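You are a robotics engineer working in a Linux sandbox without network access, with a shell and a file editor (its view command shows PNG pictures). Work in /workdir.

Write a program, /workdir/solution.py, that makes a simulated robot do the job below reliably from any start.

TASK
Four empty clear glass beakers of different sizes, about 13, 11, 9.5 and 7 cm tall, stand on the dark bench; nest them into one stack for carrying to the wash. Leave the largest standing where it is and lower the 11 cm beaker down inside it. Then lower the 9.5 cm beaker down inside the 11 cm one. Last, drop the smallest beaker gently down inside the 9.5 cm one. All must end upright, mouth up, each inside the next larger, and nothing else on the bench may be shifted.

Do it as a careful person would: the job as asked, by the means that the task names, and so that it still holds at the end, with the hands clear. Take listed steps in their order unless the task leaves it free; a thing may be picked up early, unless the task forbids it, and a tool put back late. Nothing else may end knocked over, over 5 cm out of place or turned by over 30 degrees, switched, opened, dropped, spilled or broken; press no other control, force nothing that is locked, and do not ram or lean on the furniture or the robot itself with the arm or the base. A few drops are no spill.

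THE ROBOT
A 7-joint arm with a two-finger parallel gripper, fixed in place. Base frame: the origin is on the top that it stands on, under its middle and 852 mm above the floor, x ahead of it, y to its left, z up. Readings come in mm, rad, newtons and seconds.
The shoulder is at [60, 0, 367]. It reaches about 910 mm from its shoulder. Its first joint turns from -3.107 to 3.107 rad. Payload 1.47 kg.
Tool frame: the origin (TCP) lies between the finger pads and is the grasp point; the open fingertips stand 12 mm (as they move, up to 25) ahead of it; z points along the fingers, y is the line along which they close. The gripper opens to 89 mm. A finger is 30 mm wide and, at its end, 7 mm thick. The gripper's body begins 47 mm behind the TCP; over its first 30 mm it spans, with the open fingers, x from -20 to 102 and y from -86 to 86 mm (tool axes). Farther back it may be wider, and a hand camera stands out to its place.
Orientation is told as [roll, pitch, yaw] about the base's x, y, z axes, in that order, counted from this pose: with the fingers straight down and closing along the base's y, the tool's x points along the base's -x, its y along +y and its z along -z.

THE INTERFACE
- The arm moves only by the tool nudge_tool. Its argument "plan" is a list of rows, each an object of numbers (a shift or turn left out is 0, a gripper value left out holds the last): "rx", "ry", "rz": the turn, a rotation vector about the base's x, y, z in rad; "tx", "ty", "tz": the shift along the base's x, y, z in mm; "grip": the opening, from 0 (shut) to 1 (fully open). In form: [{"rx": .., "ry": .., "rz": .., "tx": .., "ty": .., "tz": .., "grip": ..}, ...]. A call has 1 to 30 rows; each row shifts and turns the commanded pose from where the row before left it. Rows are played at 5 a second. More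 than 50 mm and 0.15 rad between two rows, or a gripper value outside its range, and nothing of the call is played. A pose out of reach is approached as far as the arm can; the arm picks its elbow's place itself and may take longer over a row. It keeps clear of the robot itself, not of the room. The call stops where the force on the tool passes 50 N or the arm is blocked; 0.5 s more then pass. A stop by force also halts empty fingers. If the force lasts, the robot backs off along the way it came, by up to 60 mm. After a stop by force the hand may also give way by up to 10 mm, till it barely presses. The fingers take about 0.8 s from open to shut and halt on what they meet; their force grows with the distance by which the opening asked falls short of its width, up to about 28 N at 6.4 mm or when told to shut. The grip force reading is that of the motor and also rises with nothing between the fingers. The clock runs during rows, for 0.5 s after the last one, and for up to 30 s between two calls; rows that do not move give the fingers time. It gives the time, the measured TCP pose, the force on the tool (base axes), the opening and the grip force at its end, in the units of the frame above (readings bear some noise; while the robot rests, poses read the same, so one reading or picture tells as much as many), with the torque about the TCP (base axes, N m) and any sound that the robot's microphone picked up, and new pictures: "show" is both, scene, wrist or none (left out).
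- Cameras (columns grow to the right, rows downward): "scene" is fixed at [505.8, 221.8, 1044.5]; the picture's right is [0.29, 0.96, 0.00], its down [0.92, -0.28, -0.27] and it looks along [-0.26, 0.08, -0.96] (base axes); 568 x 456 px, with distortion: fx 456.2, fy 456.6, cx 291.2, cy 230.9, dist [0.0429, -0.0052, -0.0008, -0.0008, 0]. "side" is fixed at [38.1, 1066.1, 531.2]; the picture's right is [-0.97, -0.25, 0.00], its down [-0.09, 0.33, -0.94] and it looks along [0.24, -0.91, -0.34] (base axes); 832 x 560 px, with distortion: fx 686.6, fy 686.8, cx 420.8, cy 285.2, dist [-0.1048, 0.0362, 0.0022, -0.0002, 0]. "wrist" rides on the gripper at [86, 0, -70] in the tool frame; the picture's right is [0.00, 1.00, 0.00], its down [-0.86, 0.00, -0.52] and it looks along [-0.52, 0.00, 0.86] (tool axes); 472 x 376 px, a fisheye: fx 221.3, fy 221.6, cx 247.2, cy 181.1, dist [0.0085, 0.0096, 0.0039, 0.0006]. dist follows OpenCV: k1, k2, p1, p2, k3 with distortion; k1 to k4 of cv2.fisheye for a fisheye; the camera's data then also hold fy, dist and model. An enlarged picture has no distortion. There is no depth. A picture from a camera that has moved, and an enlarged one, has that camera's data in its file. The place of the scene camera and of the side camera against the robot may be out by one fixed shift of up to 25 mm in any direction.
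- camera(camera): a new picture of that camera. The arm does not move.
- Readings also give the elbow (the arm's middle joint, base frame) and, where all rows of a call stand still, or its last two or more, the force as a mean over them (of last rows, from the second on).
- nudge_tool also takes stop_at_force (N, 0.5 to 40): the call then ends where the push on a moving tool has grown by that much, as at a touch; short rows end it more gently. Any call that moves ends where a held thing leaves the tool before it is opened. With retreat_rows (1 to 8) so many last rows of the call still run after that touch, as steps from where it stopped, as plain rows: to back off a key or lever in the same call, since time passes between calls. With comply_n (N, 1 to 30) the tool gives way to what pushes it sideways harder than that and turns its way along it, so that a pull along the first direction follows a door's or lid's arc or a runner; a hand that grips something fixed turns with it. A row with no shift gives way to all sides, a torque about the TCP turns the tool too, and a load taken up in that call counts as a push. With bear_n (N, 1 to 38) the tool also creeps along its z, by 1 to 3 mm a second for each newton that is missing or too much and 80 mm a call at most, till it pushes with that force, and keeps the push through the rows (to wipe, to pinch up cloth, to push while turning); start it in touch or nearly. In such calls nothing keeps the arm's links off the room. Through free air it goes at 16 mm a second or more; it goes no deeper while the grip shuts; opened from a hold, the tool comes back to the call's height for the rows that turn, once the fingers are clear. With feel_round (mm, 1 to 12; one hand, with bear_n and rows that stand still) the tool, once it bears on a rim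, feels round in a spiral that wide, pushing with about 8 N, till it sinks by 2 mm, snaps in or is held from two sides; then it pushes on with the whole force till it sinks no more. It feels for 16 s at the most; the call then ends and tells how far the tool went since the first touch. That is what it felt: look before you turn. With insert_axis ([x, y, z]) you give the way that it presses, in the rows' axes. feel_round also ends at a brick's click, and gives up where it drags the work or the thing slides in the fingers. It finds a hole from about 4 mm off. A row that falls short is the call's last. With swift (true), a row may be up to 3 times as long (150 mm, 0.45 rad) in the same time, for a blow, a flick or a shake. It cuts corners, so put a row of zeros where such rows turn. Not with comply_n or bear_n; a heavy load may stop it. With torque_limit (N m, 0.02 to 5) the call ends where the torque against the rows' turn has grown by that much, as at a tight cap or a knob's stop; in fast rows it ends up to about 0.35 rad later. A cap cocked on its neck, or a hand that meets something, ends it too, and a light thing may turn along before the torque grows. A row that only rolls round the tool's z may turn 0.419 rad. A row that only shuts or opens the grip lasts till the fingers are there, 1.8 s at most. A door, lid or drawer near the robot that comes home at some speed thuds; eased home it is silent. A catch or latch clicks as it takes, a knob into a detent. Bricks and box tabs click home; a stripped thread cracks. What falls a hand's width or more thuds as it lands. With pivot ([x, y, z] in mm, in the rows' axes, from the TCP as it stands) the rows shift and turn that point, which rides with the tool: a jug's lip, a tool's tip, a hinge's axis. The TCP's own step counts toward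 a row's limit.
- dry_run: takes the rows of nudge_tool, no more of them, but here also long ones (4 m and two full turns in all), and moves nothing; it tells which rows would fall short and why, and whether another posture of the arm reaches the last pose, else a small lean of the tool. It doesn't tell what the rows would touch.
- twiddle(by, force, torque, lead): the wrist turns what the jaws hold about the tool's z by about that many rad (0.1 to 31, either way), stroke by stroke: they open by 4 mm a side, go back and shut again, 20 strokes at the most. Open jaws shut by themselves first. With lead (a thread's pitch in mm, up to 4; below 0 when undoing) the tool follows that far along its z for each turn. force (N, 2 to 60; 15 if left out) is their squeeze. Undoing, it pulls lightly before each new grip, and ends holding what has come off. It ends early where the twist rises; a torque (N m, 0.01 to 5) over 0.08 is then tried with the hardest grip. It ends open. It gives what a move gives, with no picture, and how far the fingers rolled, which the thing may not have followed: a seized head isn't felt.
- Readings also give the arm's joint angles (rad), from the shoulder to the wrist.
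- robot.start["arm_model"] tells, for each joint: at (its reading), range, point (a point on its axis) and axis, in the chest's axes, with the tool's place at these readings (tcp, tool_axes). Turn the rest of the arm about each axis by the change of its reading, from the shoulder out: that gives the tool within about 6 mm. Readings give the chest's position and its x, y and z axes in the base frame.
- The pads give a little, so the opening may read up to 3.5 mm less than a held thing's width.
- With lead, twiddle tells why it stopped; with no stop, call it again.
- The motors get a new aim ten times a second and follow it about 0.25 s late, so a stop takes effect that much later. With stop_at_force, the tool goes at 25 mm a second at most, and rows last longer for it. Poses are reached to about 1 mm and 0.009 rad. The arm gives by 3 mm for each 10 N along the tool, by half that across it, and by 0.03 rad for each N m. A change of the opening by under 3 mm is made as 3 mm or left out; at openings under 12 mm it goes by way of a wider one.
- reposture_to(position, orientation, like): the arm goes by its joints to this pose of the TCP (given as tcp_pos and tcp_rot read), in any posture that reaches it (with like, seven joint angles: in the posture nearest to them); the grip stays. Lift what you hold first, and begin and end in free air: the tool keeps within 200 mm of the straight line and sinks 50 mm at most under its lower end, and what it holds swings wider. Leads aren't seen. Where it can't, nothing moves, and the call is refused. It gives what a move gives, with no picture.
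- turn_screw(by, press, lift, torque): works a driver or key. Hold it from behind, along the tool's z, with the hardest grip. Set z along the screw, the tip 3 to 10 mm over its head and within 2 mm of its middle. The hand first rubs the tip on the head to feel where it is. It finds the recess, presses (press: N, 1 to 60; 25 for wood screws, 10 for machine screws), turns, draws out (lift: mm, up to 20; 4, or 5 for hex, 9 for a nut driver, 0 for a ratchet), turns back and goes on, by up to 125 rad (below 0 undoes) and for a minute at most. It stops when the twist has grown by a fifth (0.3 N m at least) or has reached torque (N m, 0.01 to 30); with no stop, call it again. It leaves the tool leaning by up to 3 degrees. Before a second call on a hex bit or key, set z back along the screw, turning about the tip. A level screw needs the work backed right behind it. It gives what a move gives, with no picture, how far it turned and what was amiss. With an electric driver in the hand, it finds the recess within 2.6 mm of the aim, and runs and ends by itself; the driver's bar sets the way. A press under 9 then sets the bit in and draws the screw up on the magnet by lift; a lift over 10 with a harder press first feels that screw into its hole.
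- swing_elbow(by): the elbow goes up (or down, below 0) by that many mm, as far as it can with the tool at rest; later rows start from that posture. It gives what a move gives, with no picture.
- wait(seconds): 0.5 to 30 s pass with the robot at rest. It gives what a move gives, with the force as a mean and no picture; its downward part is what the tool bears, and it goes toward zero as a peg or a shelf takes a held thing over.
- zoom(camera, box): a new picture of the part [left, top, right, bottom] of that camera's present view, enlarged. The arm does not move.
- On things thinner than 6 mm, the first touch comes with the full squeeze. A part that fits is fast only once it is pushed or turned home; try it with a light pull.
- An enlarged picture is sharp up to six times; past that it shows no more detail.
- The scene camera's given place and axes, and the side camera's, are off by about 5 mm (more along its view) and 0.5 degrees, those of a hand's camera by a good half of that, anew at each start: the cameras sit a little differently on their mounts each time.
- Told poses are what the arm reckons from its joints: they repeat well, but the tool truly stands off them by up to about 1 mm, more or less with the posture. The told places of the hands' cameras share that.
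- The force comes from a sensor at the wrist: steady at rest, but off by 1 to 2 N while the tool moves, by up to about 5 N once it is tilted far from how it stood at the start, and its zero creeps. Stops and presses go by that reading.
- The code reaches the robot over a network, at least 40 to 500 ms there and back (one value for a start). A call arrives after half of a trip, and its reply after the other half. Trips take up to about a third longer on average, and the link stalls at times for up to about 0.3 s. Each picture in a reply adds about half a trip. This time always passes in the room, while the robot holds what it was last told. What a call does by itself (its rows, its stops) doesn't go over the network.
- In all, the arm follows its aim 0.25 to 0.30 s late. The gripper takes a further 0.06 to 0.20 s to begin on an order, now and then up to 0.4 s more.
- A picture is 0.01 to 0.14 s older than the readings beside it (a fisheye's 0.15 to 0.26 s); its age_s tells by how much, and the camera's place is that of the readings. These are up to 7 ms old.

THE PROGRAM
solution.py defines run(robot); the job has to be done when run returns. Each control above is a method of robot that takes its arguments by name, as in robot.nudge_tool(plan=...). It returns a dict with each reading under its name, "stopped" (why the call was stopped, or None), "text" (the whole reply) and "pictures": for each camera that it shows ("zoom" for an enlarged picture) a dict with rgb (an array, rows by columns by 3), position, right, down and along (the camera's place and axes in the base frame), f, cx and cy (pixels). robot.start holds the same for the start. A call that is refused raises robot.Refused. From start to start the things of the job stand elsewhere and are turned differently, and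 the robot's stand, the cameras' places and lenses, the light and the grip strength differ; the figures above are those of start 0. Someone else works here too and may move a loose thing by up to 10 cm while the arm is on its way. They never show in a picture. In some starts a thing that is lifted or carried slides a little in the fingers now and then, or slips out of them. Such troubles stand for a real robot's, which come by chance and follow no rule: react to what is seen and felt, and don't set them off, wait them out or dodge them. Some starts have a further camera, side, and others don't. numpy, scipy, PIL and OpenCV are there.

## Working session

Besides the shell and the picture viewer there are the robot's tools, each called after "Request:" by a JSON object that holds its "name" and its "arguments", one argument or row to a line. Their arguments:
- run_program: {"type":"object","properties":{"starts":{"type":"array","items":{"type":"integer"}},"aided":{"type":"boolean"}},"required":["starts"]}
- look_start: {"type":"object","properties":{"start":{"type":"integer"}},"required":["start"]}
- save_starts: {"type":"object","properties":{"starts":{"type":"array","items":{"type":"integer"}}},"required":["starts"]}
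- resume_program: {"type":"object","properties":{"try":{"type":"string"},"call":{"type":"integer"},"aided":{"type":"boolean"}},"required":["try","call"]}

Start 0 reads:
clock: 0.0
tcp_pos: [92.7, 516.7, 403.0]
tcp_rot: [0.0, 0.0, 0.0]
ft_force: [0.0, 0.0, 0.0]
wrist_torque: [0.0, 0.0, 0.0]
width: 88.8
grip_force: 0.0
joint angles: [1.401, 0.133, 0.115, 1.663, -0.016, 1.346, -1.623]
elbow: [69.1, 90.0, 651.0]
chest position: [0.1, -0.1, 367.0]
chest axes: [[1.0, -0.0001, 0.0], [0.0001, 1.0, 0.0], [0.0, 0.0, 1.0]]
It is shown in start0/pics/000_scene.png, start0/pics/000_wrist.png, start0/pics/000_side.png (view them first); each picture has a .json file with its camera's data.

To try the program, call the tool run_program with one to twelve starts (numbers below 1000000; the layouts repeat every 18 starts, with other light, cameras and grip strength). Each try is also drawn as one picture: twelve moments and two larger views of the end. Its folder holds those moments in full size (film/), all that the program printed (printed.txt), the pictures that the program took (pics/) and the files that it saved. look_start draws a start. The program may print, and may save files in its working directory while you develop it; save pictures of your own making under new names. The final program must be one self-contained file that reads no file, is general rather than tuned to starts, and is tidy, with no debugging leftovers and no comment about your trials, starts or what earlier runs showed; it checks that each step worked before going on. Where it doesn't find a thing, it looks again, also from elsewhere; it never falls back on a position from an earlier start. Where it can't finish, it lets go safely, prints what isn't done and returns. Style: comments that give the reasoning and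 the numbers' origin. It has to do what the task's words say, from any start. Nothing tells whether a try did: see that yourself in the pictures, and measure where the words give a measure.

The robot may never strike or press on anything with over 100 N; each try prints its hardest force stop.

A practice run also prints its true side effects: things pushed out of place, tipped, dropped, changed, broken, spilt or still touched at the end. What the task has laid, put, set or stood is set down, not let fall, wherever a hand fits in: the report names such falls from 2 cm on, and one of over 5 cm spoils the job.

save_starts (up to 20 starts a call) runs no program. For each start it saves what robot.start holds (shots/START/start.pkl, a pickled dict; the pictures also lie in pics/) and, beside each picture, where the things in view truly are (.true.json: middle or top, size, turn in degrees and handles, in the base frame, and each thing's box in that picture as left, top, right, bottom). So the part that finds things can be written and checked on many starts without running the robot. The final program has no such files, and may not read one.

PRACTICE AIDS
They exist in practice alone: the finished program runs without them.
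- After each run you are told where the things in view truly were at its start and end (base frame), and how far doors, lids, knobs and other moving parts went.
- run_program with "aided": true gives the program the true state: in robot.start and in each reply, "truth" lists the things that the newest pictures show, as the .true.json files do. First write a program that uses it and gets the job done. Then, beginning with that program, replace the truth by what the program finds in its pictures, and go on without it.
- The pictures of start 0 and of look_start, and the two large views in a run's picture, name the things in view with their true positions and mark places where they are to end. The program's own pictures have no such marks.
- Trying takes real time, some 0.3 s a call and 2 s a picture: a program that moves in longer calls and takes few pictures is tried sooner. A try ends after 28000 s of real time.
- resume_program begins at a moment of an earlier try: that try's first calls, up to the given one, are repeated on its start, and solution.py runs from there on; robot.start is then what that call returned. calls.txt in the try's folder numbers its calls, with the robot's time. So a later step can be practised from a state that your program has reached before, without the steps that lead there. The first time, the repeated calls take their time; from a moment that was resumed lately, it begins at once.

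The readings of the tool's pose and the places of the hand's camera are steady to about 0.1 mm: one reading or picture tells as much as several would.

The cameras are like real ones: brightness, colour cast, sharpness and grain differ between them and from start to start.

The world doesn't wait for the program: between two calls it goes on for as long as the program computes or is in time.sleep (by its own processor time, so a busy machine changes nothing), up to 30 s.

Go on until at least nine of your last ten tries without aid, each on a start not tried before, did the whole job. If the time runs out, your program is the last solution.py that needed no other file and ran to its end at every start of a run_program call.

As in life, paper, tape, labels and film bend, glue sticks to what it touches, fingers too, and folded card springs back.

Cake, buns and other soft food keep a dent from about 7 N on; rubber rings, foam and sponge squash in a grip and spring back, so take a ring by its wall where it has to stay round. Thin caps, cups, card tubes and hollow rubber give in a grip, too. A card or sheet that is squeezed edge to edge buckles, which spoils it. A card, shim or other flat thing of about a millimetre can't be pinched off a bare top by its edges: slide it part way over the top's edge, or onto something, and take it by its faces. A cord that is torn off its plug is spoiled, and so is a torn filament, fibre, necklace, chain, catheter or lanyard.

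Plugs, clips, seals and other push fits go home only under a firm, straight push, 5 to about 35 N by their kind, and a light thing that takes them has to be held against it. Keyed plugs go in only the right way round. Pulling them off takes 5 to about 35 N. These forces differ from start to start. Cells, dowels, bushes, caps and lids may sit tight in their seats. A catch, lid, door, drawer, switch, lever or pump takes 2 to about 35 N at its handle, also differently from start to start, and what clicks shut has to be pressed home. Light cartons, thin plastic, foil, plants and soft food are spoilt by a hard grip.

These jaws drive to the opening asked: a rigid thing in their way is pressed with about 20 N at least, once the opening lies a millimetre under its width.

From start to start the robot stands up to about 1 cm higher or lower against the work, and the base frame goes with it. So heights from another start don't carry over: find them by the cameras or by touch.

```bash
cd /workdir && ls -laR . | head -50 && for f in start0/pics/*.json; do echo $f; cat $f; echo; done; nproc; python3 -c "import cv2, scipy, numpy; print(cv2.__version__, scipy.__version__, numpy.__version__)"; python3 --version
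```

```text
.:
total 16
drwxr-xr-x  4 agent agent 4096 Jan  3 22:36 .
drwxr-xr-x 22 root  root  4096 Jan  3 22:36 ..
drwxr-xr-x  2 agent agent 4096 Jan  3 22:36 pics
drwxr-xr-x  3 agent agent 4096 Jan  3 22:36 start0

./pics:
total 8
drwxr-xr-x 2 agent agent 4096 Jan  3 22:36 .
drwxr-xr-x 4 agent agent 4096 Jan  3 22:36 ..

./start0:
total 12
drwxr-xr-x 3 agent agent 4096 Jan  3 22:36 .
drwxr-xr-x 4 agent agent 4096 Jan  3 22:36 ..
drwxr-xr-x 2 agent agent 4096 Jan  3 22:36 pics

./start0/pics:
total 1116
drwxr-xr-x 2 agent agent   4096 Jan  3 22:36 .
drwxr-xr-x 3 agent agent   4096 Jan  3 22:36 ..
-rw-r--r-- 1 agent agent    274 Jan  1  1970 000_scene.json
-rw-r--r-- 1 agent agent 324671 Jan  1  1970 000_scene.png
-rw-r--r-- 1 agent agent    273 Jan  1  1970 000_side.json
-rw-r--r-- 1 agent agent 562089 Jan  1  1970 000_side.png
-rw-r--r-- 1 agent agent    267 Jan  1  1970 000_wrist.json
-rw-r--r-- 1 agent agent 225816 Jan  1  1970 000_wrist.png
start0/pics/000_scene.json
{"position": [505.8, 221.8, 1044.5], "right": [0.293, 0.9561, 0.0], "down": [0.9204, -0.2821, -0.2706], "along": [-0.2587, 0.0793, -0.9627], "f": 456.2, "cx": 291.2, "cy": 230.9, "fy": 456.6, "dist": [0.0429, -0.0052, -0.0008, -0.0008, 0], "model": "radial", "age_s": 0.043}
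start0/pics/000_side.json
{"position": [38.1, 1066.1, 531.2], "right": [-0.9675, -0.2527, 0.0], "down": [-0.0859, 0.3288, -0.9405], "along": [0.2377, -0.91, -0.3398], "f": 686.6, "cx": 420.8, "cy": 285.2, "fy": 686.8, "dist": [-0.1048, 0.0362, 0.0022, -0.0002, 0], "model": "radial", "age_s": 0.041}
start0/pics/000_wrist.json
{"position": [6.0, 516.3, 472.9], "right": [-0.0014, 1.0, -0.0015], "down": [0.8557, 0.0019, 0.5175], "along": [0.5175, -0.0006, -0.8557], "f": 221.3, "cx": 247.2, "cy": 181.1, "fy": 221.6, "dist": [0.0085, 0.0096, 0.0039, 0.0006], "model": "fisheye", "age_s": 0.164}
2
4.12.0 1.16.1 2.3.5
Python 3.13.15
```

View /workdir/start0/pics/000_scene.png

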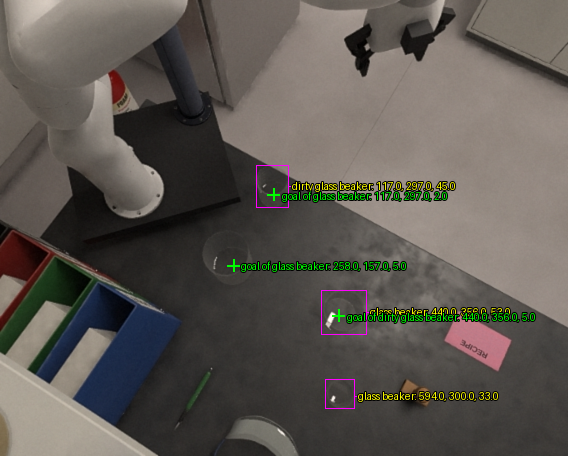

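View /workdir/start0/pics/000_wrist.png

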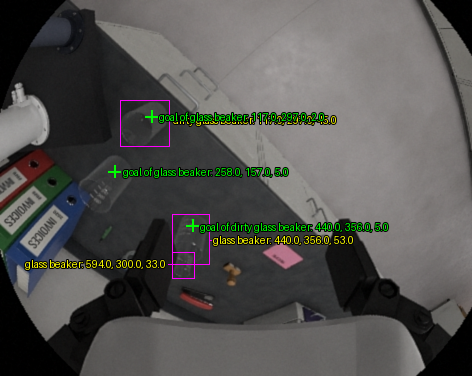

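View /workdir/start0/pics/000_side.png

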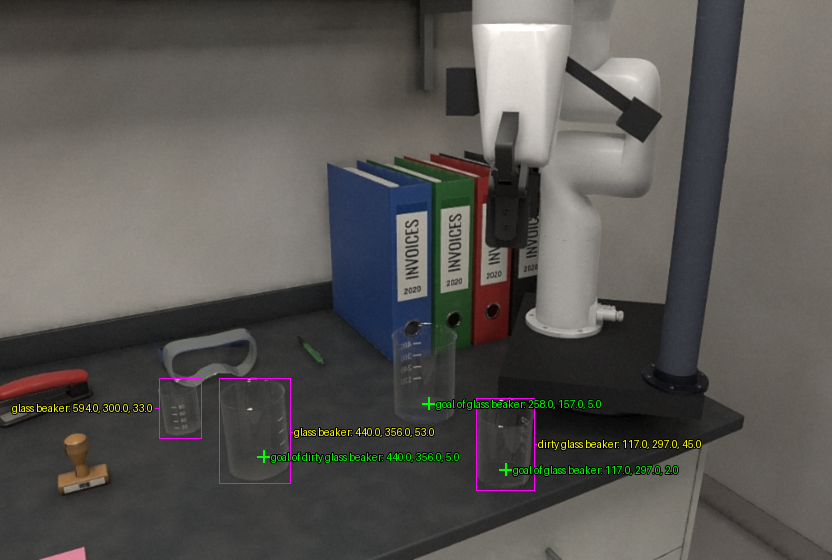

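Request:
{"name": "save_starts", "arguments": {
  "starts": [0,1,2,3,4,5,6,7,8,9,10,11,12,13,14,15,16,17]
}}

```text
shots/0: start.pkl, pics/000_scene.true.json, pics/000_wrist.true.json, pics/000_side.true.json
shots/1: start.pkl, pics/000_scene.true.json, pics/000_wrist.true.json, pics/000_side.true.json
shots/2: start.pkl, pics/000_scene.true.json, pics/000_wrist.true.json, pics/000_side.true.json
shots/3: start.pkl, pics/000_scene.true.json, pics/000_wrist.true.json, pics/000_side.true.json
shots/4: start.pkl, pics/000_scene.true.json, pics/000_wrist.true.json, pics/000_side.true.json
shots/5: start.pkl, pics/000_scene.true.json, pics/000_wrist.true.json, pics/000_side.true.json
shots/6: start.pkl, pics/000_scene.true.json, pics/000_wrist.true.json, pics/000_side.true.json
shots/7: start.pkl, pics/000_scene.true.json, pics/000_wrist.true.json, pics/000_side.true.json
shots/8: start.pkl, pics/000_scene.true.json, pics/000_wrist.true.json, pics/000_side.true.json
shots/9: start.pkl, pics/000_scene.true.json, pics/000_wrist.true.json, pics/000_side.true.json
shots/10: start.pkl, pics/000_scene.true.json, pics/000_wrist.true.json, pics/000_side.true.json
shots/11: start.pkl, pics/000_scene.true.json, pics/000_wrist.true.json, pics/000_side.true.json
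shots/12: start.pkl, pics/000_scene.true.json, pics/000_wrist.true.json, pics/000_side.true.json
shots/13: start.pkl, pics/000_scene.true.json, pics/000_wrist.true.json, pics/000_side.true.json
shots/14: start.pkl, pics/000_scene.true.json, pics/000_wrist.true.json, pics/000_side.true.json
shots/15: start.pkl, pics/000_scene.true.json, pics/000_wrist.true.json, pics/000_side.true.json
shots/16: start.pkl, pics/000_scene.true.json, pics/000_wrist.true.json, pics/000_side.true.json
shots/17: start.pkl, pics/000_scene.true.json, pics/000_wrist.true.json, pics/000_side.true.json
```

```bash
cd /workdir && ls shots/0 shots/0/pics; cat shots/0/pics/000_scene.true.json; echo; cat shots/0/pics/000_wrist.true.json; echo; python3 -c "
import pickle
s=pickle.load(open('shots/0/start.pkl','rb'))
for k,v in s.items():
    if k=='pictures':
        for c,p in v.items(): print(c,{a:(b if a!='rgb' else b.shape) for a,b in p.items()})
    else: print(k,v)
"
```

```text
shots/0:
pics
start.pkl

shots/0/pics:
000_scene.json
000_scene.png
000_scene.true.json
000_side.json
000_side.png
000_side.true.json
000_wrist.json
000_wrist.png
000_wrist.true.json
{"time_s": 0.0, "things": [{"name": "glass beaker", "centre": [440.0, 356.0, 53.0], "size": [86.0, 82.0, 111.0], "yaw": -153.0, "tilt": 0, "foot_top_z": [-2.0, 109.0], "box": [321, 290, 366, 334]}, {"name": "beaker", "top": [258.0, 157.0, 2.0], "size": [66.0, 66.0], "yaw": -27.0}, {"name": "dirty glass beaker", "centre": [117.0, 297.0, 45.0], "size": [74.0, 70.0, 95.0], "yaw": -122.0, "tilt": 0, "foot_top_z": [-2.0, 93.0], "box": [256, 165, 288, 207]}, {"name": "beaker", "top": [440.0, 356.0, 2.0], "size": [57.0, 57.0], "yaw": -153.0}, {"name": "glass beaker", "centre": [594.0, 300.0, 33.0], "size": [56.0, 53.0, 70.0], "yaw": 141.0, "tilt":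 0, "foot_top_z": [-2.0, 68.0], "box": [325, 379, 354, 408]}, {"name": "dirty beaker", "top": [117.0, 297.0, 2.0], "size": [48.0, 48.0], "yaw": -122.0}]}
{"time_s": 0.0, "things": [{"name": "glass beaker", "centre": [440.0, 356.0, 53.0], "size": [86.0, 82.0, 111.0], "yaw": -153.0, "tilt": 0, "foot_top_z": [-2.0, 109.0], "box": [172, 214, 209, 264]}, {"name": "beaker", "top": [258.0, 157.0, 2.0], "size": [66.0, 66.0], "yaw": -27.0}, {"name": "dirty glass beaker", "centre": [117.0, 297.0, 45.0], "size": [74.0, 70.0, 95.0], "yaw": -122.0, "tilt": 0, "foot_top_z": [-2.0, 93.0], "box": [120, 100, 169, 146]}, {"name": "beaker", "top": [440.0, 356.0, 2.0], "size": [57.0, 57.0], "yaw": -153.0}, {"name": "glass beaker", "centre": [594.0, 300.0, 33.0], "size": [56.0, 53.0, 70.0], "yaw": 141.0, "tilt": 0, "foot_top_z": [-2.0, 68.0], "box": [172, 252, 194, 278]}, {"name": "dirty beaker", "top": [117.0, 297.0, 2.0], "size": [48.0, 48.0], "yaw": -122.0}]}
stopped None
text clock: 0.0
tcp_pos: [92.7, 516.7, 403.0]
tcp_rot: [0.0, 0.0, 0.0]
ft_force: [0.0, 0.0, 0.0]
wrist_torque: [0.0, 0.0, 0.0]
width: 88.8
grip_force: 0.0
joint angles: [1.401, 0.133, 0.115, 1.663, -0.016, 1.346, -1.623]
elbow: [69.1, 90.0, 651.0]
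chest position: [0.1, -0.1, 367.0]
chest axes: [[1.0, -0.0001, 0.0], [0.0001, 1.0, 0.0], [0.0, 0.0, 1.0]]
clock 0.0
tcp_pos [92.7, 516.7, 403.0]
tcp_rot [0.0, 0.0, 0.0]
ft_force [0.0, 0.0, 0.0]
wrist_torque [0.0, 0.0, 0.0]
width 88.8
grip_force 0.0
joint angles [1.401, 0.133, 0.115, 1.663, -0.016, 1.346, -1.623]
elbow [69.1, 90.0, 651.0]
chest position [0.1, -0.1, 367.0]
chest axes [[1.0, -0.0001, 0.0], [0.0001, 1.0, 0.0], [0.0, 0.0, 1.0]]
scene {'position': array([ 505.8,  221.8, 1044.5]), 'right': array([0.293 , 0.9561, 0.    ]), 'down': array([ 0.9204, -0.2821, -0.2706]), 'along': array([-0.2587,  0.0793, -0.9627]), 'f': 456.2, 'cx': 291.2, 'cy': 230.9, 'fy': 456.6, 'dist': array([ 0.0429, -0.0052, -0.0008, -0.0008,  0.    ]), 'model': 'radial', 'age_s': 0.043, 'rgb': (456, 568, 3)}
wrist {'position': array([  6. , 516.3, 472.9]), 'right': array([-0.0014,  1.    , -0.0015]), 'down': array([0.8557, 0.0019, 0.5175]), 'along': array([ 5.175e-01, -6.000e-04, -8.557e-01]), 'f': 221.3, 'cx': 247.2, 'cy': 181.1, 'fy': 221.6, 'dist': array([0.0085, 0.0096, 0.0039, 0.0006]), 'model': 'fisheye', 'age_s': 0.164, 'rgb': (376, 472, 3)}
side {'position': array([  38.1, 1066.1,  531.2]), 'right': array([-0.9675, -0.2527,  0.    ]), 'down': array([-0.0859,  0.3288, -0.9405]), 'along': array([ 0.2377, -0.91  , -0.3398]), 'f': 686.6, 'cx': 420.8, 'cy': 285.2, 'fy': 686.8, 'dist': array([-0.1048,  0.0362,  0.0022, -0.0002,  0.    ]), 'model': 'radial', 'age_s': 0.041, 'rgb': (560, 832, 3)}
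arm_model {'at': [1.4015, 0.13247, 0.11484, 1.66382, -0.01484, 1.346, -1.62281], 'range': [[-3.05433, 3.05433], [-2.02458, 2.05949], [-3.05433, 3.05433], [-0.05236, 3.15905], [-3.05433, 3.05433], [-1.65806, 3.10669], [-3.05433, 3.05433]], 'point': [[60.0, 0.0, 0.0], [60.0, 0.0, 0.0], [66.5, 38.2, 290.5], [69.3, 90.1, 283.6], [88.7, 440.7, 282.8], [88.7, 440.7, 282.8], [92.6, 516.7, 185.8]], 'axis': [[0.0, 0.0, 1.0], [-0.9857, 0.1685, 0.0], [0.0223, 0.1302, 0.9912], [-0.9984, 0.0553, 0.0151], [0.0506, 0.9736, -0.2228], [-0.9986, 0.052, 0.0006], [-0.0006, 0.0002, -1.0]], 'slides': [False, False, False, False, False, False, False], 'tcp': [92.5, 516.7, 36.0], 'tool_axes': [[-1.0, 0.0, 0.0006], [0.0, 1.0, 0.0002], [-0.0006, 0.0002, -1.0]]}
```

```bash
cd /workdir && python3 -c "
import pickle,json,glob
import numpy as np
for i in range(18):
    s=pickle.load(open(f'shots/{i}/start.pkl','rb'))
    print('---',i,s['tcp_pos'],s['tcp_rot'],s['joint angles'],[ (c,p['rgb'].shape[:2],round(p['f']),p['position'].round().tolist()) for c,p in s['pictures'].items()])
    seen=set()
    for f in glob.glob(f'shots/{i}/pics/*.true.json'):
        for t in json.load(open(f))['things']:
            t.pop('box',None)
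            k=json.dumps(t)
            if k not in seen:
                seen.add(k)
                if 'centre' in t or t['size'][0]>61: print('   ',k)
"
python3 -c "
from PIL import Image
for cam in ['scene','side','wrist']:
  for part in range(2):
    W,H=640,480
    im=Image.new('RGB',(W*3,H*3))
    for k in range(9):
        i=part*9+k
        a=Image.open(f'/workdir/shots/{i}/pics/000_{cam}.png'); a.thumbnail((W,H))
        im.paste(a,((k%3)*W,(k//3)*H))
    im.save(f'/tmp/{cam}{part}.png')
"
```

```text
--- 0 [92.7, 516.7, 403.0] [0.0, 0.0, 0.0] [1.401, 0.133, 0.115, 1.663, -0.016, 1.346, -1.623] [('scene', (456, 568), 456, [506.0, 222.0, 1044.0]), ('wrist', (376, 472), 221, [6.0, 516.0, 473.0]), ('side', (560, 832), 687, [38.0, 1066.0, 531.0])]
    {"name": "glass beaker", "centre": [440.0, 356.0, 53.0], "size": [86.0, 82.0, 111.0], "yaw": -153.0, "tilt": 0, "foot_top_z": [-2.0, 109.0]}
    {"name": "beaker", "top": [258.0, 157.0, 2.0], "size": [66.0, 66.0], "yaw": -27.0}
    {"name": "dirty glass beaker", "centre": [117.0, 297.0, 45.0], "size": [74.0, 70.0, 95.0], "yaw": -122.0, "tilt": 0, "foot_top_z": [-2.0, 93.0]}
    {"name": "glass beaker", "centre": [594.0, 300.0, 33.0], "size": [56.0, 53.0, 70.0], "yaw": 141.0, "tilt": 0, "foot_top_z": [-2.0, 68.0]}
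--- 1 [343.1, 409.5, 420.0] [0.0, -0.002, 0.0] [0.848, 0.063, 0.122, 1.702, -0.009, 1.377, -2.169] [('scene', (456, 568), 603, [313.0, 5.0, 988.0]), ('wrist', (376, 472), 221, [256.0, 409.0, 490.0]), ('side', (560, 832), 554, [854.0, 959.0, 458.0])]
    {"name": "glass beaker", "centre": [326.0, 473.0, 48.0], "size": [86.0, 82.0, 111.0], "yaw": 37.0, "tilt": 0, "foot_top_z": [-7.0, 104.0]}
    {"name": "dirty glass beaker", "centre": [293.0, 293.0, 40.0], "size": [74.0, 70.0, 95.0], "yaw": 155.0, "tilt": 0, "foot_top_z": [-7.0, 88.0]}
    {"name": "glass beaker", "centre": [693.0, 423.0, 28.0], "size": [56.0, 53.0, 70.0], "yaw": 39.0, "tilt": 0, "foot_top_z": [-7.0, 63.0]}
    {"name": "glass beaker", "centre": [559.0, 522.0, 56.0], "size": [98.0, 94.0, 127.0], "yaw": -75.0, "tilt": 0, "foot_top_z": [-7.0, 120.0]}
--- 2 [379.1, 99.1, 397.0] [0.0, 0.0, 0.002] [1.136, -0.649, -0.632, 2.288, -0.37, 1.414, -2.473] [('scene', (456, 568), 442, [303.0, 384.0, 974.0]), ('wrist', (376, 472), 221, [292.0, 99.0, 467.0]), ('side', (560, 832), 649, [-374.0, 569.0, 336.0])]
    {"name": "glass beaker", "centre": [387.0, 497.0, 46.0], "size": [86.0, 82.0, 111.0], "yaw": -142.0, "tilt": 0, "foot_top_z": [-10.0, 101.0]}
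    {"name": "beaker", "top": [385.0, 189.0, -6.0], "size": [66.0, 66.0], "yaw": -42.0}
    {"name": "dirty glass beaker", "centre": [289.0, 389.0, 38.0], "size": [74.0, 70.0, 95.0], "yaw": -22.0, "tilt": 0, "foot_top_z": [-10.0, 85.0]}
    {"name": "glass beaker", "centre": [502.0, 294.0, 25.0], "size": [56.0, 53.0, 70.0], "yaw": 13.0, "tilt": 0, "foot_top_z": [-10.0, 60.0]}
    {"name": "ring binder", "centre": [372.0, -143.0, 149.0], "size": [78.0, 285.0, 318.0], "yaw": -138.0, "tilt": 0, "foot_top_z": [-10.0, 308.0]}
    {"name": "glass beaker", "centre": [385.0, 189.0, 54.0], "size": [98.0, 94.0, 127.0], "yaw": -42.0, "tilt": 0, "foot_top_z": [-10.0, 117.0]}
    {"name": "ring binder", "centre": [309.0, -200.0, 149.0], "size": [78.0, 285.0, 318.0], "yaw": -138.0, "tilt": 0, "foot_top_z": [-10.0, 308.0]}
    {"name": "pen", "centre": [470.0, -28.0, -5.0], "size": [142.0, 12.0, 10.0], "yaw": -48.0, "tilt": 0, "foot_top_z": [-10.0, 0.0]}
    {"name": "safety goggles", "centre": [624.0, 70.0, 28.0], "size": [164.0, 159.0, 76.0], "yaw": -138.0, "tilt": 1, "foot_top_z": [-11.0, 66.0]}
--- 3 [343.6, 310.2, 424.9] [0.002, 0.0, 0.003] [0.649, -0.204, 0.161, 1.974, 0.035, 1.368, -2.344] [('scene', (456, 568), 565, [613.0, 210.0, 1003.0]), ('wrist', (376, 472), 221, [257.0, 310.0, 495.0]), ('side', (560, 832), 549, [630.0, 1016.0, 507.0])]
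    {"name": "glass beaker", "centre": [613.0, 516.0, 46.0], "size": [86.0, 82.0, 111.0], "yaw": -62.0, "tilt": 0, "foot_top_z": [-10.0, 102.0]}
    {"name": "beaker", "top": [400.0, 323.0, -6.0], "size": [66.0, 66.0], "yaw": -131.0}
    {"name": "dirty glass beaker", "centre": [579.0, 378.0, 38.0], "size": [74.0, 70.0, 95.0], "yaw": -125.0, "tilt": 0, "foot_top_z": [-10.0, 86.0]}
    {"name": "glass beaker", "centre": [531.0, 161.0, 25.0], "size": [56.0, 53.0, 70.0], "yaw": 160.0, "tilt": 0, "foot_top_z": [-10.0, 61.0]}
    {"name": "glass beaker", "centre": [400.0, 323.0, 54.0], "size": [98.0, 94.0, 127.0], "yaw": -131.0, "tilt": 0, "foot_top_z": [-10.0, 118.0]}
    {"name": "tip box", "centre": [619.0, 68.0, 673.0], "size": [120.0, 85.0, 64.0], "yaw": -135.0, "tilt": 0, "foot_top_z": [640.0, 705.0]}
--- 4 [461.9, 21.4, 341.3] [0.0, 0.002, 0.0] [1.574, 1.068, -2.005, 2.159, 0.918, 1.613, 2.431] [('scene', (456, 568), 612, [221.0, 473.0, 1062.0]), ('wrist', (376, 472), 221, [375.0, 21.0, 411.0]), ('side', (560, 832), 664, [462.0, 1108.0, 511.0])]
    {"name": "glass beaker", "centre": [514.0, 450.0, 46.0], "size": [86.0, 82.0, 111.0], "yaw": -74.0, "tilt": 0, "foot_top_z": [-10.0, 101.0]}
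    {"name": "beaker", "top": [411.0, 297.0, -6.0], "size": [66.0, 66.0], "yaw": 38.0}
    {"name": "dirty glass beaker", "centre": [161.0, 329.0, 38.0], "size": [74.0, 70.0, 95.0], "yaw": -156.0, "tilt": 0, "foot_top_z": [-10.0, 85.0]}
    {"name": "glass beaker", "centre": [746.0, 417.0, 25.0], "size": [56.0, 53.0, 70.0], "yaw": -178.0, "tilt": 0, "foot_top_z": [-10.0, 60.0]}
    {"name": "ring binder", "centre": [421.0, -154.0, 149.0], "size": [78.0, 285.0, 318.0], "yaw": -138.0, "tilt": 0, "foot_top_z": [-10.0, 308.0]}
    {"name": "ring binder", "centre": [358.0, -211.0, 149.0], "size": [78.0, 285.0, 318.0], "yaw": -138.0, "tilt": 0, "foot_top_z": [-10.0, 308.0]}
    {"name": "pen", "centre": [520.0, -39.0, -5.0], "size": [142.0, 12.0, 10.0], "yaw": -48.0, "tilt": 0, "foot_top_z": [-10.0, 0.0]}
    {"name": "safety goggles", "centre": [675.0, 58.0, 28.0], "size": [164.0, 159.0, 76.0], "yaw": -138.0, "tilt": 1, "foot_top_z": [-11.0, 66.0]}
    {"name": "ring binder", "centre": [294.0, -267.0, 149.0], "size": [78.0, 285.0, 318.0], "yaw": -138.0, "tilt": 0, "foot_top_z": [-10.0, 308.0]}
    {"name": "glass beaker", "centre": [411.0, 297.0, 54.0], "size": [98.0, 94.0, 127.0], "yaw": 38.0, "tilt": 0, "foot_top_z": [-10.0, 117.0]}
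--- 5 [152.2, 388.9, 342.7] [0.002, 0.0, 0.0] [1.25, -0.244, 0.082, 2.251, 0.021, 1.133, -1.82] [('scene', (456, 568), 453, [533.0, 95.0, 1021.0]), ('wrist', (376, 472), 221, [66.0, 388.0, 412.0]), ('side', (560, 832), 687, [-117.0, 862.0, 554.0])]
    {"name": "glass beaker", "centre": [411.0, 361.0, 51.0], "size": [86.0, 82.0, 111.0], "yaw": -85.0, "tilt": 0, "foot_top_z": [-4.0, 107.0]}
    {"name": "beaker", "top": [190.0, 261.0, 0.0], "size": [66.0, 66.0], "yaw": 9.0}
    {"name": "dirty glass beaker", "centre": [348.0, 212.0, 43.0], "size": [74.0, 70.0, 95.0], "yaw": -47.0, "tilt": 0, "foot_top_z": [-4.0, 91.0]}
    {"name": "glass beaker", "centre": [630.0, 242.0, 31.0], "size": [56.0, 53.0, 70.0], "yaw": 3.0, "tilt": 0, "foot_top_z": [-4.0, 66.0]}
    {"name": "glass beaker", "centre": [190.0, 261.0, 59.0], "size": [98.0, 94.0, 127.0], "yaw": 9.0, "tilt": 0, "foot_top_z": [-4.0, 123.0]}
--- 6 [128.6, 361.9, 425.3] [-0.001, -0.002, 0.002] [1.206, -0.379, 0.147, 2.129, 0.052, 1.389, -1.812] [('scene', (456, 568), 396, [275.0, 292.0, 1002.0]), ('wrist', (376, 472), 221, [42.0, 362.0, 494.0]), ('side', (560, 832), 546, [474.0, 1018.0, 408.0])]
    {"name": "glass beaker", "centre": [433.0, 511.0, 46.0], "size": [86.0, 82.0, 111.0], "yaw": -43.0, "tilt": 0, "foot_top_z": [-9.0, 102.0]}
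    {"name": "beaker", "top": [348.0, 200.0, -5.0], "size": [66.0, 66.0], "yaw": -127.0}
    {"name": "dirty glass beaker", "centre": [198.0, 348.0, 38.0], "size": [74.0, 70.0, 95.0], "yaw": -56.0, "tilt": 0, "foot_top_z": [-9.0, 86.0]}
    {"name": "glass beaker", "centre": [568.0, 277.0, 26.0], "size": [56.0, 53.0, 70.0], "yaw": -168.0, "tilt": 0, "foot_top_z": [-9.0, 61.0]}
--- 7 [21.6, 355.8, 417.9] [-0.002, 0.0, -0.002] [1.559, -0.414, 0.098, 2.182, 0.04, 1.374, -1.499] [('scene', (456, 568), 458, [386.0, 600.0, 969.0]), ('wrist', (376, 472), 221, [-65.0, 356.0, 488.0]), ('side', (560, 832), 647, [-447.0, 515.0, 400.0])]
    {"name": "glass beaker", "centre": [408.0, 399.0, 53.0], "size": [86.0, 82.0, 111.0], "yaw": 122.0, "tilt": 0, "foot_top_z": [-3.0, 108.0]}
    {"name": "beaker", "top": [397.0, 227.0, 1.0], "size": [66.0, 66.0], "yaw": 40.0}
    {"name": "dirty glass beaker", "centre": [256.0, 473.0, 44.0], "size": [74.0, 70.0, 95.0], "yaw": 180.0, "tilt": 0, "foot_top_z": [-3.0, 92.0]}
    {"name": "glass beaker", "centre": [515.0, 465.0, 32.0], "size": [56.0, 53.0, 70.0], "yaw": -139.0, "tilt": 0, "foot_top_z": [-3.0, 67.0]}
--- 8 [357.4, -386.6, 407.0] [0.0, 0.0, 0.0] [-0.908, 0.028, -0.009, 1.778, 0.0, 1.333, 2.225] [('scene', (456, 568), 612, [394.0, 251.0, 1361.0]), ('wrist', (376, 472), 221, [271.0, -387.0, 477.0]), ('side', (560, 832), 687, [-202.0, -703.0, 424.0])]
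    {"name": "glass beaker", "centre": [434.0, -182.0, 49.0], "size": [86.0, 82.0, 111.0], "yaw": -176.0, "tilt": 0, "foot_top_z": [-6.0, 105.0]}
    {"name": "beaker", "top": [273.0, -150.0, -2.0], "size": [66.0, 66.0], "yaw": -126.0}
    {"name": "dirty glass beaker", "centre": [733.0, -178.0, 41.0], "size": [74.0, 70.0, 95.0], "yaw": 136.0, "tilt": 0, "foot_top_z": [-6.0, 89.0]}
    {"name": "glass beaker", "centre": [378.0, 67.0, 29.0], "size": [56.0, 53.0, 70.0], "yaw": 154.0, "tilt": 0, "foot_top_z": [-6.0, 64.0]}
    {"name": "glass beaker", "centre": [273.0, -150.0, 57.0], "size": [98.0, 94.0, 127.0], "yaw": -126.0, "tilt": 0, "foot_top_z": [-6.0, 121.0]}
--- 9 [319.7, 21.9, 438.0] [0.0, 0.0, 0.0] [0.955, -0.918, -0.504, 2.321, -0.396, 1.665, -2.552] [('scene', (456, 568), 612, [374.0, 475.0, 1059.0]), ('wrist', (376, 472), 221, [232.0, 22.0, 508.0]), ('side', (560, 832), 687, [-370.0, 1237.0, 569.0])]
    {"name": "glass beaker", "centre": [308.0, 520.0, 46.0], "size": [86.0, 82.0, 111.0], "yaw": 72.0, "tilt": 0, "foot_top_z": [-10.0, 101.0]}
    {"name": "beaker", "top": [514.0, 457.0, -6.0], "size": [66.0, 66.0], "yaw": 102.0}
    {"name": "dirty glass beaker", "centre": [299.0, 260.0, 38.0], "size": [74.0, 70.0, 95.0], "yaw": -120.0, "tilt": 0, "foot_top_z": [-10.0, 85.0]}
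    {"name": "glass beaker", "centre": [681.0, 436.0, 25.0], "size": [56.0, 53.0, 70.0], "yaw": -115.0, "tilt": 0, "foot_top_z": [-10.0, 60.0]}
    {"name": "media bottle", "centre": [448.0, -64.0, 730.0], "size": [86.0, 86.0, 180.0], "yaw": -144.0, "tilt": 0, "foot_top_z": [640.0, 820.0]}
    {"name": "ring binder", "centre": [379.0, -136.0, 149.0], "size": [78.0, 285.0, 318.0], "yaw": -136.0, "tilt": 0, "foot_top_z": [-10.0, 308.0]}
    {"name": "tip box", "centre": [566.0, 48.0, 672.0], "size": [120.0, 85.0, 64.0], "yaw": -136.0, "tilt": 0, "foot_top_z": [640.0, 705.0]}
    {"name": "ring binder", "centre": [318.0, -195.0, 149.0], "size": [78.0, 285.0, 318.0], "yaw": -136.0, "tilt": 0, "foot_top_z": [-10.0, 308.0]}
    {"name": "ring binder", "centre": [258.0, -254.0, 149.0], "size": [78.0, 285.0, 318.0], "yaw": -136.0, "tilt": 0, "foot_top_z": [-10.0, 308.0]}
    {"name": "tip box", "centre": [670.0, 152.0, 672.0], "size": [120.0, 85.0, 64.0], "yaw": -139.0, "tilt": 0, "foot_top_z": [640.0, 705.0]}
--- 10 [22.0, 510.1, 398.8] [0.0, 0.0, 0.002] [1.55, 0.112, 0.101, 1.702, -0.012, 1.33, -1.489] [('scene', (456, 568), 374, [497.0, 346.0, 1071.0]), ('wrist', (376, 472), 221, [-65.0, 510.0, 469.0]), ('side', (560, 832), 687, [-227.0, 1467.0, 431.0])]
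    {"name": "glass beaker", "centre": [568.0, 553.0, 47.0], "size": [86.0, 82.0, 111.0], "yaw": -83.0, "tilt": 0, "foot_top_z": [-8.0, 103.0]}
    {"name": "beaker", "top": [354.0, 184.0, -4.0], "size": [66.0, 66.0], "yaw": -146.0}
    {"name": "dirty glass beaker", "centre": [110.0, 331.0, 39.0], "size": [74.0, 70.0, 95.0], "yaw": 54.0, "tilt": 0, "foot_top_z": [-8.0, 87.0]}
    {"name": "glass beaker", "centre": [552.0, 305.0, 27.0], "size": [56.0, 53.0, 70.0], "yaw": 177.0, "tilt": 0, "foot_top_z": [-8.0, 62.0]}
--- 11 [240.1, 281.4, 337.4] [0.0, 0.0, 0.0] [0.803, -0.48, 0.173, 2.457, 0.087, 1.159, -2.22] [('scene', (456, 568), 612, [175.0, 482.0, 1365.0]), ('wrist', (376, 472), 221, [154.0, 281.0, 407.0]), ('side', (560, 832), 611, [-11.0, 988.0, 422.0])]
    {"name": "glass beaker", "centre": [358.0, 482.0, 53.0], "size": [86.0, 82.0, 111.0], "yaw": -13.0, "tilt": 0, "foot_top_z": [-3.0, 108.0]}
    {"name": "beaker", "top": [297.0, 289.0, 1.0], "size": [66.0, 66.0], "yaw": -20.0}
    {"name": "dirty glass beaker", "centre": [185.0, 396.0, 45.0], "size": [74.0, 70.0, 95.0], "yaw": -102.0, "tilt": 0, "foot_top_z": [-3.0, 92.0]}
    {"name": "glass beaker", "centre": [644.0, 301.0, 32.0], "size": [56.0, 53.0, 70.0], "yaw": 168.0, "tilt": 0, "foot_top_z": [-3.0, 67.0]}
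    {"name": "glass beaker", "centre": [297.0, 289.0, 61.0], "size": [98.0, 94.0, 127.0], "yaw": -20.0, "tilt": 0, "foot_top_z": [-3.0, 124.0]}
    {"name": "ring binder", "centre": [396.0, -102.0, 156.0], "size": [78.0, 285.0, 318.0], "yaw": -134.0, "tilt": 0, "foot_top_z": [-3.0, 315.0]}
--- 12 [371.5, 384.2, 385.0] [-0.002, 0.0, 0.003] [0.773, 0.054, 0.12, 1.812, -0.009, 1.278, -2.25] [('scene', (456, 568), 553, [396.0, 143.0, 1025.0]), ('wrist', (376, 472), 221, [284.0, 384.0, 455.0]), ('side', (560, 832), 576, [311.0, 1015.0, 395.0])]
    {"name": "glass beaker", "centre": [472.0, 486.0, 46.0], "size": [86.0, 82.0, 111.0], "yaw": -155.0, "tilt": 0, "foot_top_z": [-10.0, 101.0]}
    {"name": "beaker", "top": [481.0, 227.0, -6.0], "size": [66.0, 66.0], "yaw": -99.0}
    {"name": "dirty glass beaker", "centre": [237.0, 221.0, 38.0], "size": [74.0, 70.0, 95.0], "yaw": 176.0, "tilt": 0, "foot_top_z": [-10.0, 85.0]}
    {"name": "glass beaker", "centre": [604.0, 356.0, 25.0], "size": [56.0, 53.0, 70.0], "yaw": -19.0, "tilt": 0, "foot_top_z": [-10.0, 60.0]}
    {"name": "glass beaker", "centre": [481.0, 227.0, 54.0], "size": [98.0, 94.0, 127.0], "yaw": -99.0, "tilt": 0, "foot_top_z": [-10.0, 117.0]}
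--- 13 [365.5, 167.8, 338.1] [0.0, -0.002, 0.0] [1.019, -0.471, -0.452, 2.412, -0.218, 1.168, -2.445] [('scene', (456, 568), 612, [196.0, 603.0, 1272.0]), ('wrist', (376, 472), 221, [279.0, 168.0, 408.0]), ('side', (560, 832), 575, [-236.0, 744.0, 518.0])]
    {"name": "glass beaker", "centre": [263.0, 442.0, 53.0], "size": [86.0, 82.0, 111.0], "yaw": -122.0, "tilt": 0, "foot_top_z": [-2.0, 109.0]}
    {"name": "beaker", "top": [365.0, 194.0, 2.0], "size": [66.0, 66.0], "yaw": -65.0}
    {"name": "dirty glass beaker", "centre": [117.0, 265.0, 45.0], "size": [74.0, 70.0, 95.0], "yaw": 39.0, "tilt": 0, "foot_top_z": [-2.0, 93.0]}
    {"name": "glass beaker", "centre": [468.0, 267.0, 33.0], "size": [56.0, 53.0, 70.0], "yaw": 41.0, "tilt": 0, "foot_top_z": [-2.0, 68.0]}
    {"name": "glass beaker", "centre": [365.0, 194.0, 61.0], "size": [98.0, 94.0, 127.0], "yaw": -65.0, "tilt": 0, "foot_top_z": [-2.0, 125.0]}
    {"name": "ring binder", "centre": [433.0, -122.0, 157.0], "size": [78.0, 285.0, 318.0], "yaw": -130.0, "tilt": 0, "foot_top_z": [-2.0, 316.0]}
    {"name": "ring binder", "centre": [378.0, -187.0, 157.0], "size": [78.0, 285.0, 318.0], "yaw": -130.0, "tilt": 0, "foot_top_z": [-2.0, 316.0]}
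    {"name": "pen", "centre": [514.0, 6.0, 3.0], "size": [142.0, 12.0, 10.0], "yaw": -40.0, "tilt": 0, "foot_top_z": [-2.0, 8.0]}
    {"name": "safety goggles", "centre": [652.0, 125.0, 35.0], "size": [164.0, 159.0, 76.0], "yaw": -130.0, "tilt": 1, "foot_top_z": [-4.0, 74.0]}
    {"name": "tip box", "centre": [600.0, 80.0, 680.0], "size": [120.0, 85.0, 64.0], "yaw": -130.0, "tilt": 0, "foot_top_z": [648.0, 712.0]}
--- 14 [157.0, 433.2, 347.1] [0.0, 0.0, 0.0] [1.234, -0.098, 0.112, 2.091, 0.012, 1.148, -1.801] [('scene', (456, 568), 362, [313.0, 69.0, 1056.0]), ('wrist', (376, 472), 221, [70.0, 433.0, 417.0]), ('side', (560, 832), 687, [-374.0, 1192.0, 503.0])]
    {"name": "glass beaker", "centre": [429.0, 538.0, 53.0], "size": [86.0, 82.0, 111.0], "yaw": 131.0, "tilt": 0, "foot_top_z": [-3.0, 108.0]}
    {"name": "beaker", "top": [352.0, 95.0, 1.0], "size": [66.0, 66.0], "yaw": -111.0}
    {"name": "dirty glass beaker", "centre": [285.0, 472.0, 45.0], "size": [74.0, 70.0, 95.0], "yaw": -96.0, "tilt": 0, "foot_top_z": [-3.0, 92.0]}
    {"name": "glass beaker", "centre": [655.0, 286.0, 32.0], "size": [56.0, 53.0, 70.0], "yaw": -29.0, "tilt": 0, "foot_top_z": [-3.0, 67.0]}
--- 15 [143.6, 496.1, 340.9] [0.0, 0.0, 0.002] [1.307, 0.103, 0.099, 1.878, -0.01, 1.161, -1.731] [('scene', (456, 568), 526, [308.0, 228.0, 1058.0]), ('wrist', (376, 472), 221, [57.0, 496.0, 411.0]), ('side', (560, 832), 548, [332.0, 1070.0, 432.0])]
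    {"name": "glass beaker", "centre": [455.0, 504.0, 53.0], "size": [86.0, 82.0, 111.0], "yaw": -145.0, "tilt": 0, "foot_top_z": [-3.0, 108.0]}
    {"name": "beaker", "top": [256.0, 123.0, 1.0], "size": [66.0, 66.0], "yaw": 121.0}
    {"name": "dirty glass beaker", "centre": [317.0, 571.0, 44.0], "size": [74.0, 70.0, 95.0], "yaw": 141.0, "tilt": 0, "foot_top_z": [-3.0, 92.0]}
    {"name": "glass beaker", "centre": [518.0, 231.0, 32.0], "size": [56.0, 53.0, 70.0], "yaw": 61.0, "tilt": 0, "foot_top_z": [-3.0, 67.0]}
--- 16 [457.8, 69.7, 349.9] [0.0, -0.002, 0.0] [0.466, -0.244, -0.269, 2.222, -0.07, 1.155, -2.908] [('scene', (456, 568), 575, [220.0, 365.0, 965.0]), ('wrist', (376, 472), 221, [371.0, 69.0, 420.0]), ('side', (560, 832), 687, [-112.0, 1158.0, 558.0])]
    {"name": "glass beaker", "centre": [542.0, 285.0, 49.0], "size": [86.0, 82.0, 111.0], "yaw": -162.0, "tilt": 0, "foot_top_z": [-7.0, 104.0]}
    {"name": "beaker", "top": [319.0, 304.0, -3.0], "size": [66.0, 66.0], "yaw": -143.0}
    {"name": "dirty glass beaker", "centre": [364.0, 126.0, 41.0], "size": [74.0, 70.0, 95.0], "yaw": 154.0, "tilt": 0, "foot_top_z": [-7.0, 88.0]}
    {"name": "glass beaker", "centre": [494.0, 387.0, 28.0], "size": [56.0, 53.0, 70.0], "yaw": -29.0, "tilt": 0, "foot_top_z": [-7.0, 63.0]}
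    {"name": "ring binder", "centre": [446.0, -108.0, 152.0], "size": [78.0, 285.0, 318.0], "yaw": -135.0, "tilt": 0, "foot_top_z": [-7.0, 311.0]}
    {"name": "ring binder", "centre": [386.0, -168.0, 152.0], "size": [78.0, 285.0, 318.0], "yaw": -135.0, "tilt": 0, "foot_top_z": [-7.0, 311.0]}
    {"name": "pen", "centre": [538.0, 12.0, -2.0], "size": [142.0, 12.0, 10.0], "yaw": -45.0, "tilt": 0, "foot_top_z": [-7.0, 3.0]}
    {"name": "tip box", "centre": [631.0, 78.0, 675.0], "size": [120.0, 85.0, 64.0], "yaw": -136.0, "tilt": 0, "foot_top_z": [643.0, 708.0]}
    {"name": "ring binder", "centre": [325.0, -228.0, 152.0], "size": [78.0, 285.0, 318.0], "yaw": -135.0, "tilt": 0, "foot_top_z": [-7.0, 311.0]}
    {"name": "safety goggles", "centre": [687.0, 118.0, 31.0], "size": [164.0, 159.0, 76.0], "yaw": -135.0, "tilt": 1, "foot_top_z": [-8.0, 69.0]}
    {"name": "media bottle", "centre": [513.0, -36.0, 733.0], "size": [86.0, 86.0, 180.0], "yaw": -143.0, "tilt": 0, "foot_top_z": [643.0, 823.0]}
    {"name": "glass beaker", "centre": [319.0, 304.0, 57.0], "size": [98.0, 94.0, 127.0], "yaw": -143.0, "tilt": 0, "foot_top_z": [-7.0, 120.0]}
    {"name": "media bottle", "centre": [434.0, -117.0, 733.0], "size": [86.0, 86.0, 180.0], "yaw": -155.0, "tilt": 0, "foot_top_z": [643.0, 823.0]}
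    {"name": "tip box", "centre": [734.0, 182.0, 675.0], "size": [120.0, 85.0, 64.0], "yaw": -138.0, "tilt": 0, "foot_top_z": [643.0, 708.0]}
--- 17 [371.4, 383.9, 426.6] [0.0, 0.0, -0.002] [0.768, 0.051, 0.126, 1.696, -0.007, 1.395, -2.246] [('scene', (456, 568), 354, [669.0, 107.0, 1129.0]), ('wrist', (376, 472), 221, [284.0, 384.0, 496.0]), ('side', (560, 832), 687, [688.0, 936.0, 561.0])]
    {"name": "glass beaker", "centre": [355.0, 230.0, 51.0], "size": [86.0, 82.0, 111.0], "yaw": 165.0, "tilt": 0, "foot_top_z": [-4.0, 107.0]}
    {"name": "beaker", "top": [457.0, -102.0, 0.0], "size": [66.0, 66.0], "yaw": 152.0}
    {"name": "dirty glass beaker", "centre": [579.0, -24.0, 43.0], "size": [74.0, 70.0, 95.0], "yaw": -97.0, "tilt": 0, "foot_top_z": [-4.0, 91.0]}
    {"name": "glass beaker", "centre": [843.0, -121.0, 31.0], "size": [56.0, 53.0, 70.0], "yaw": 156.0, "tilt": 0, "foot_top_z": [-4.0, 66.0]}
```

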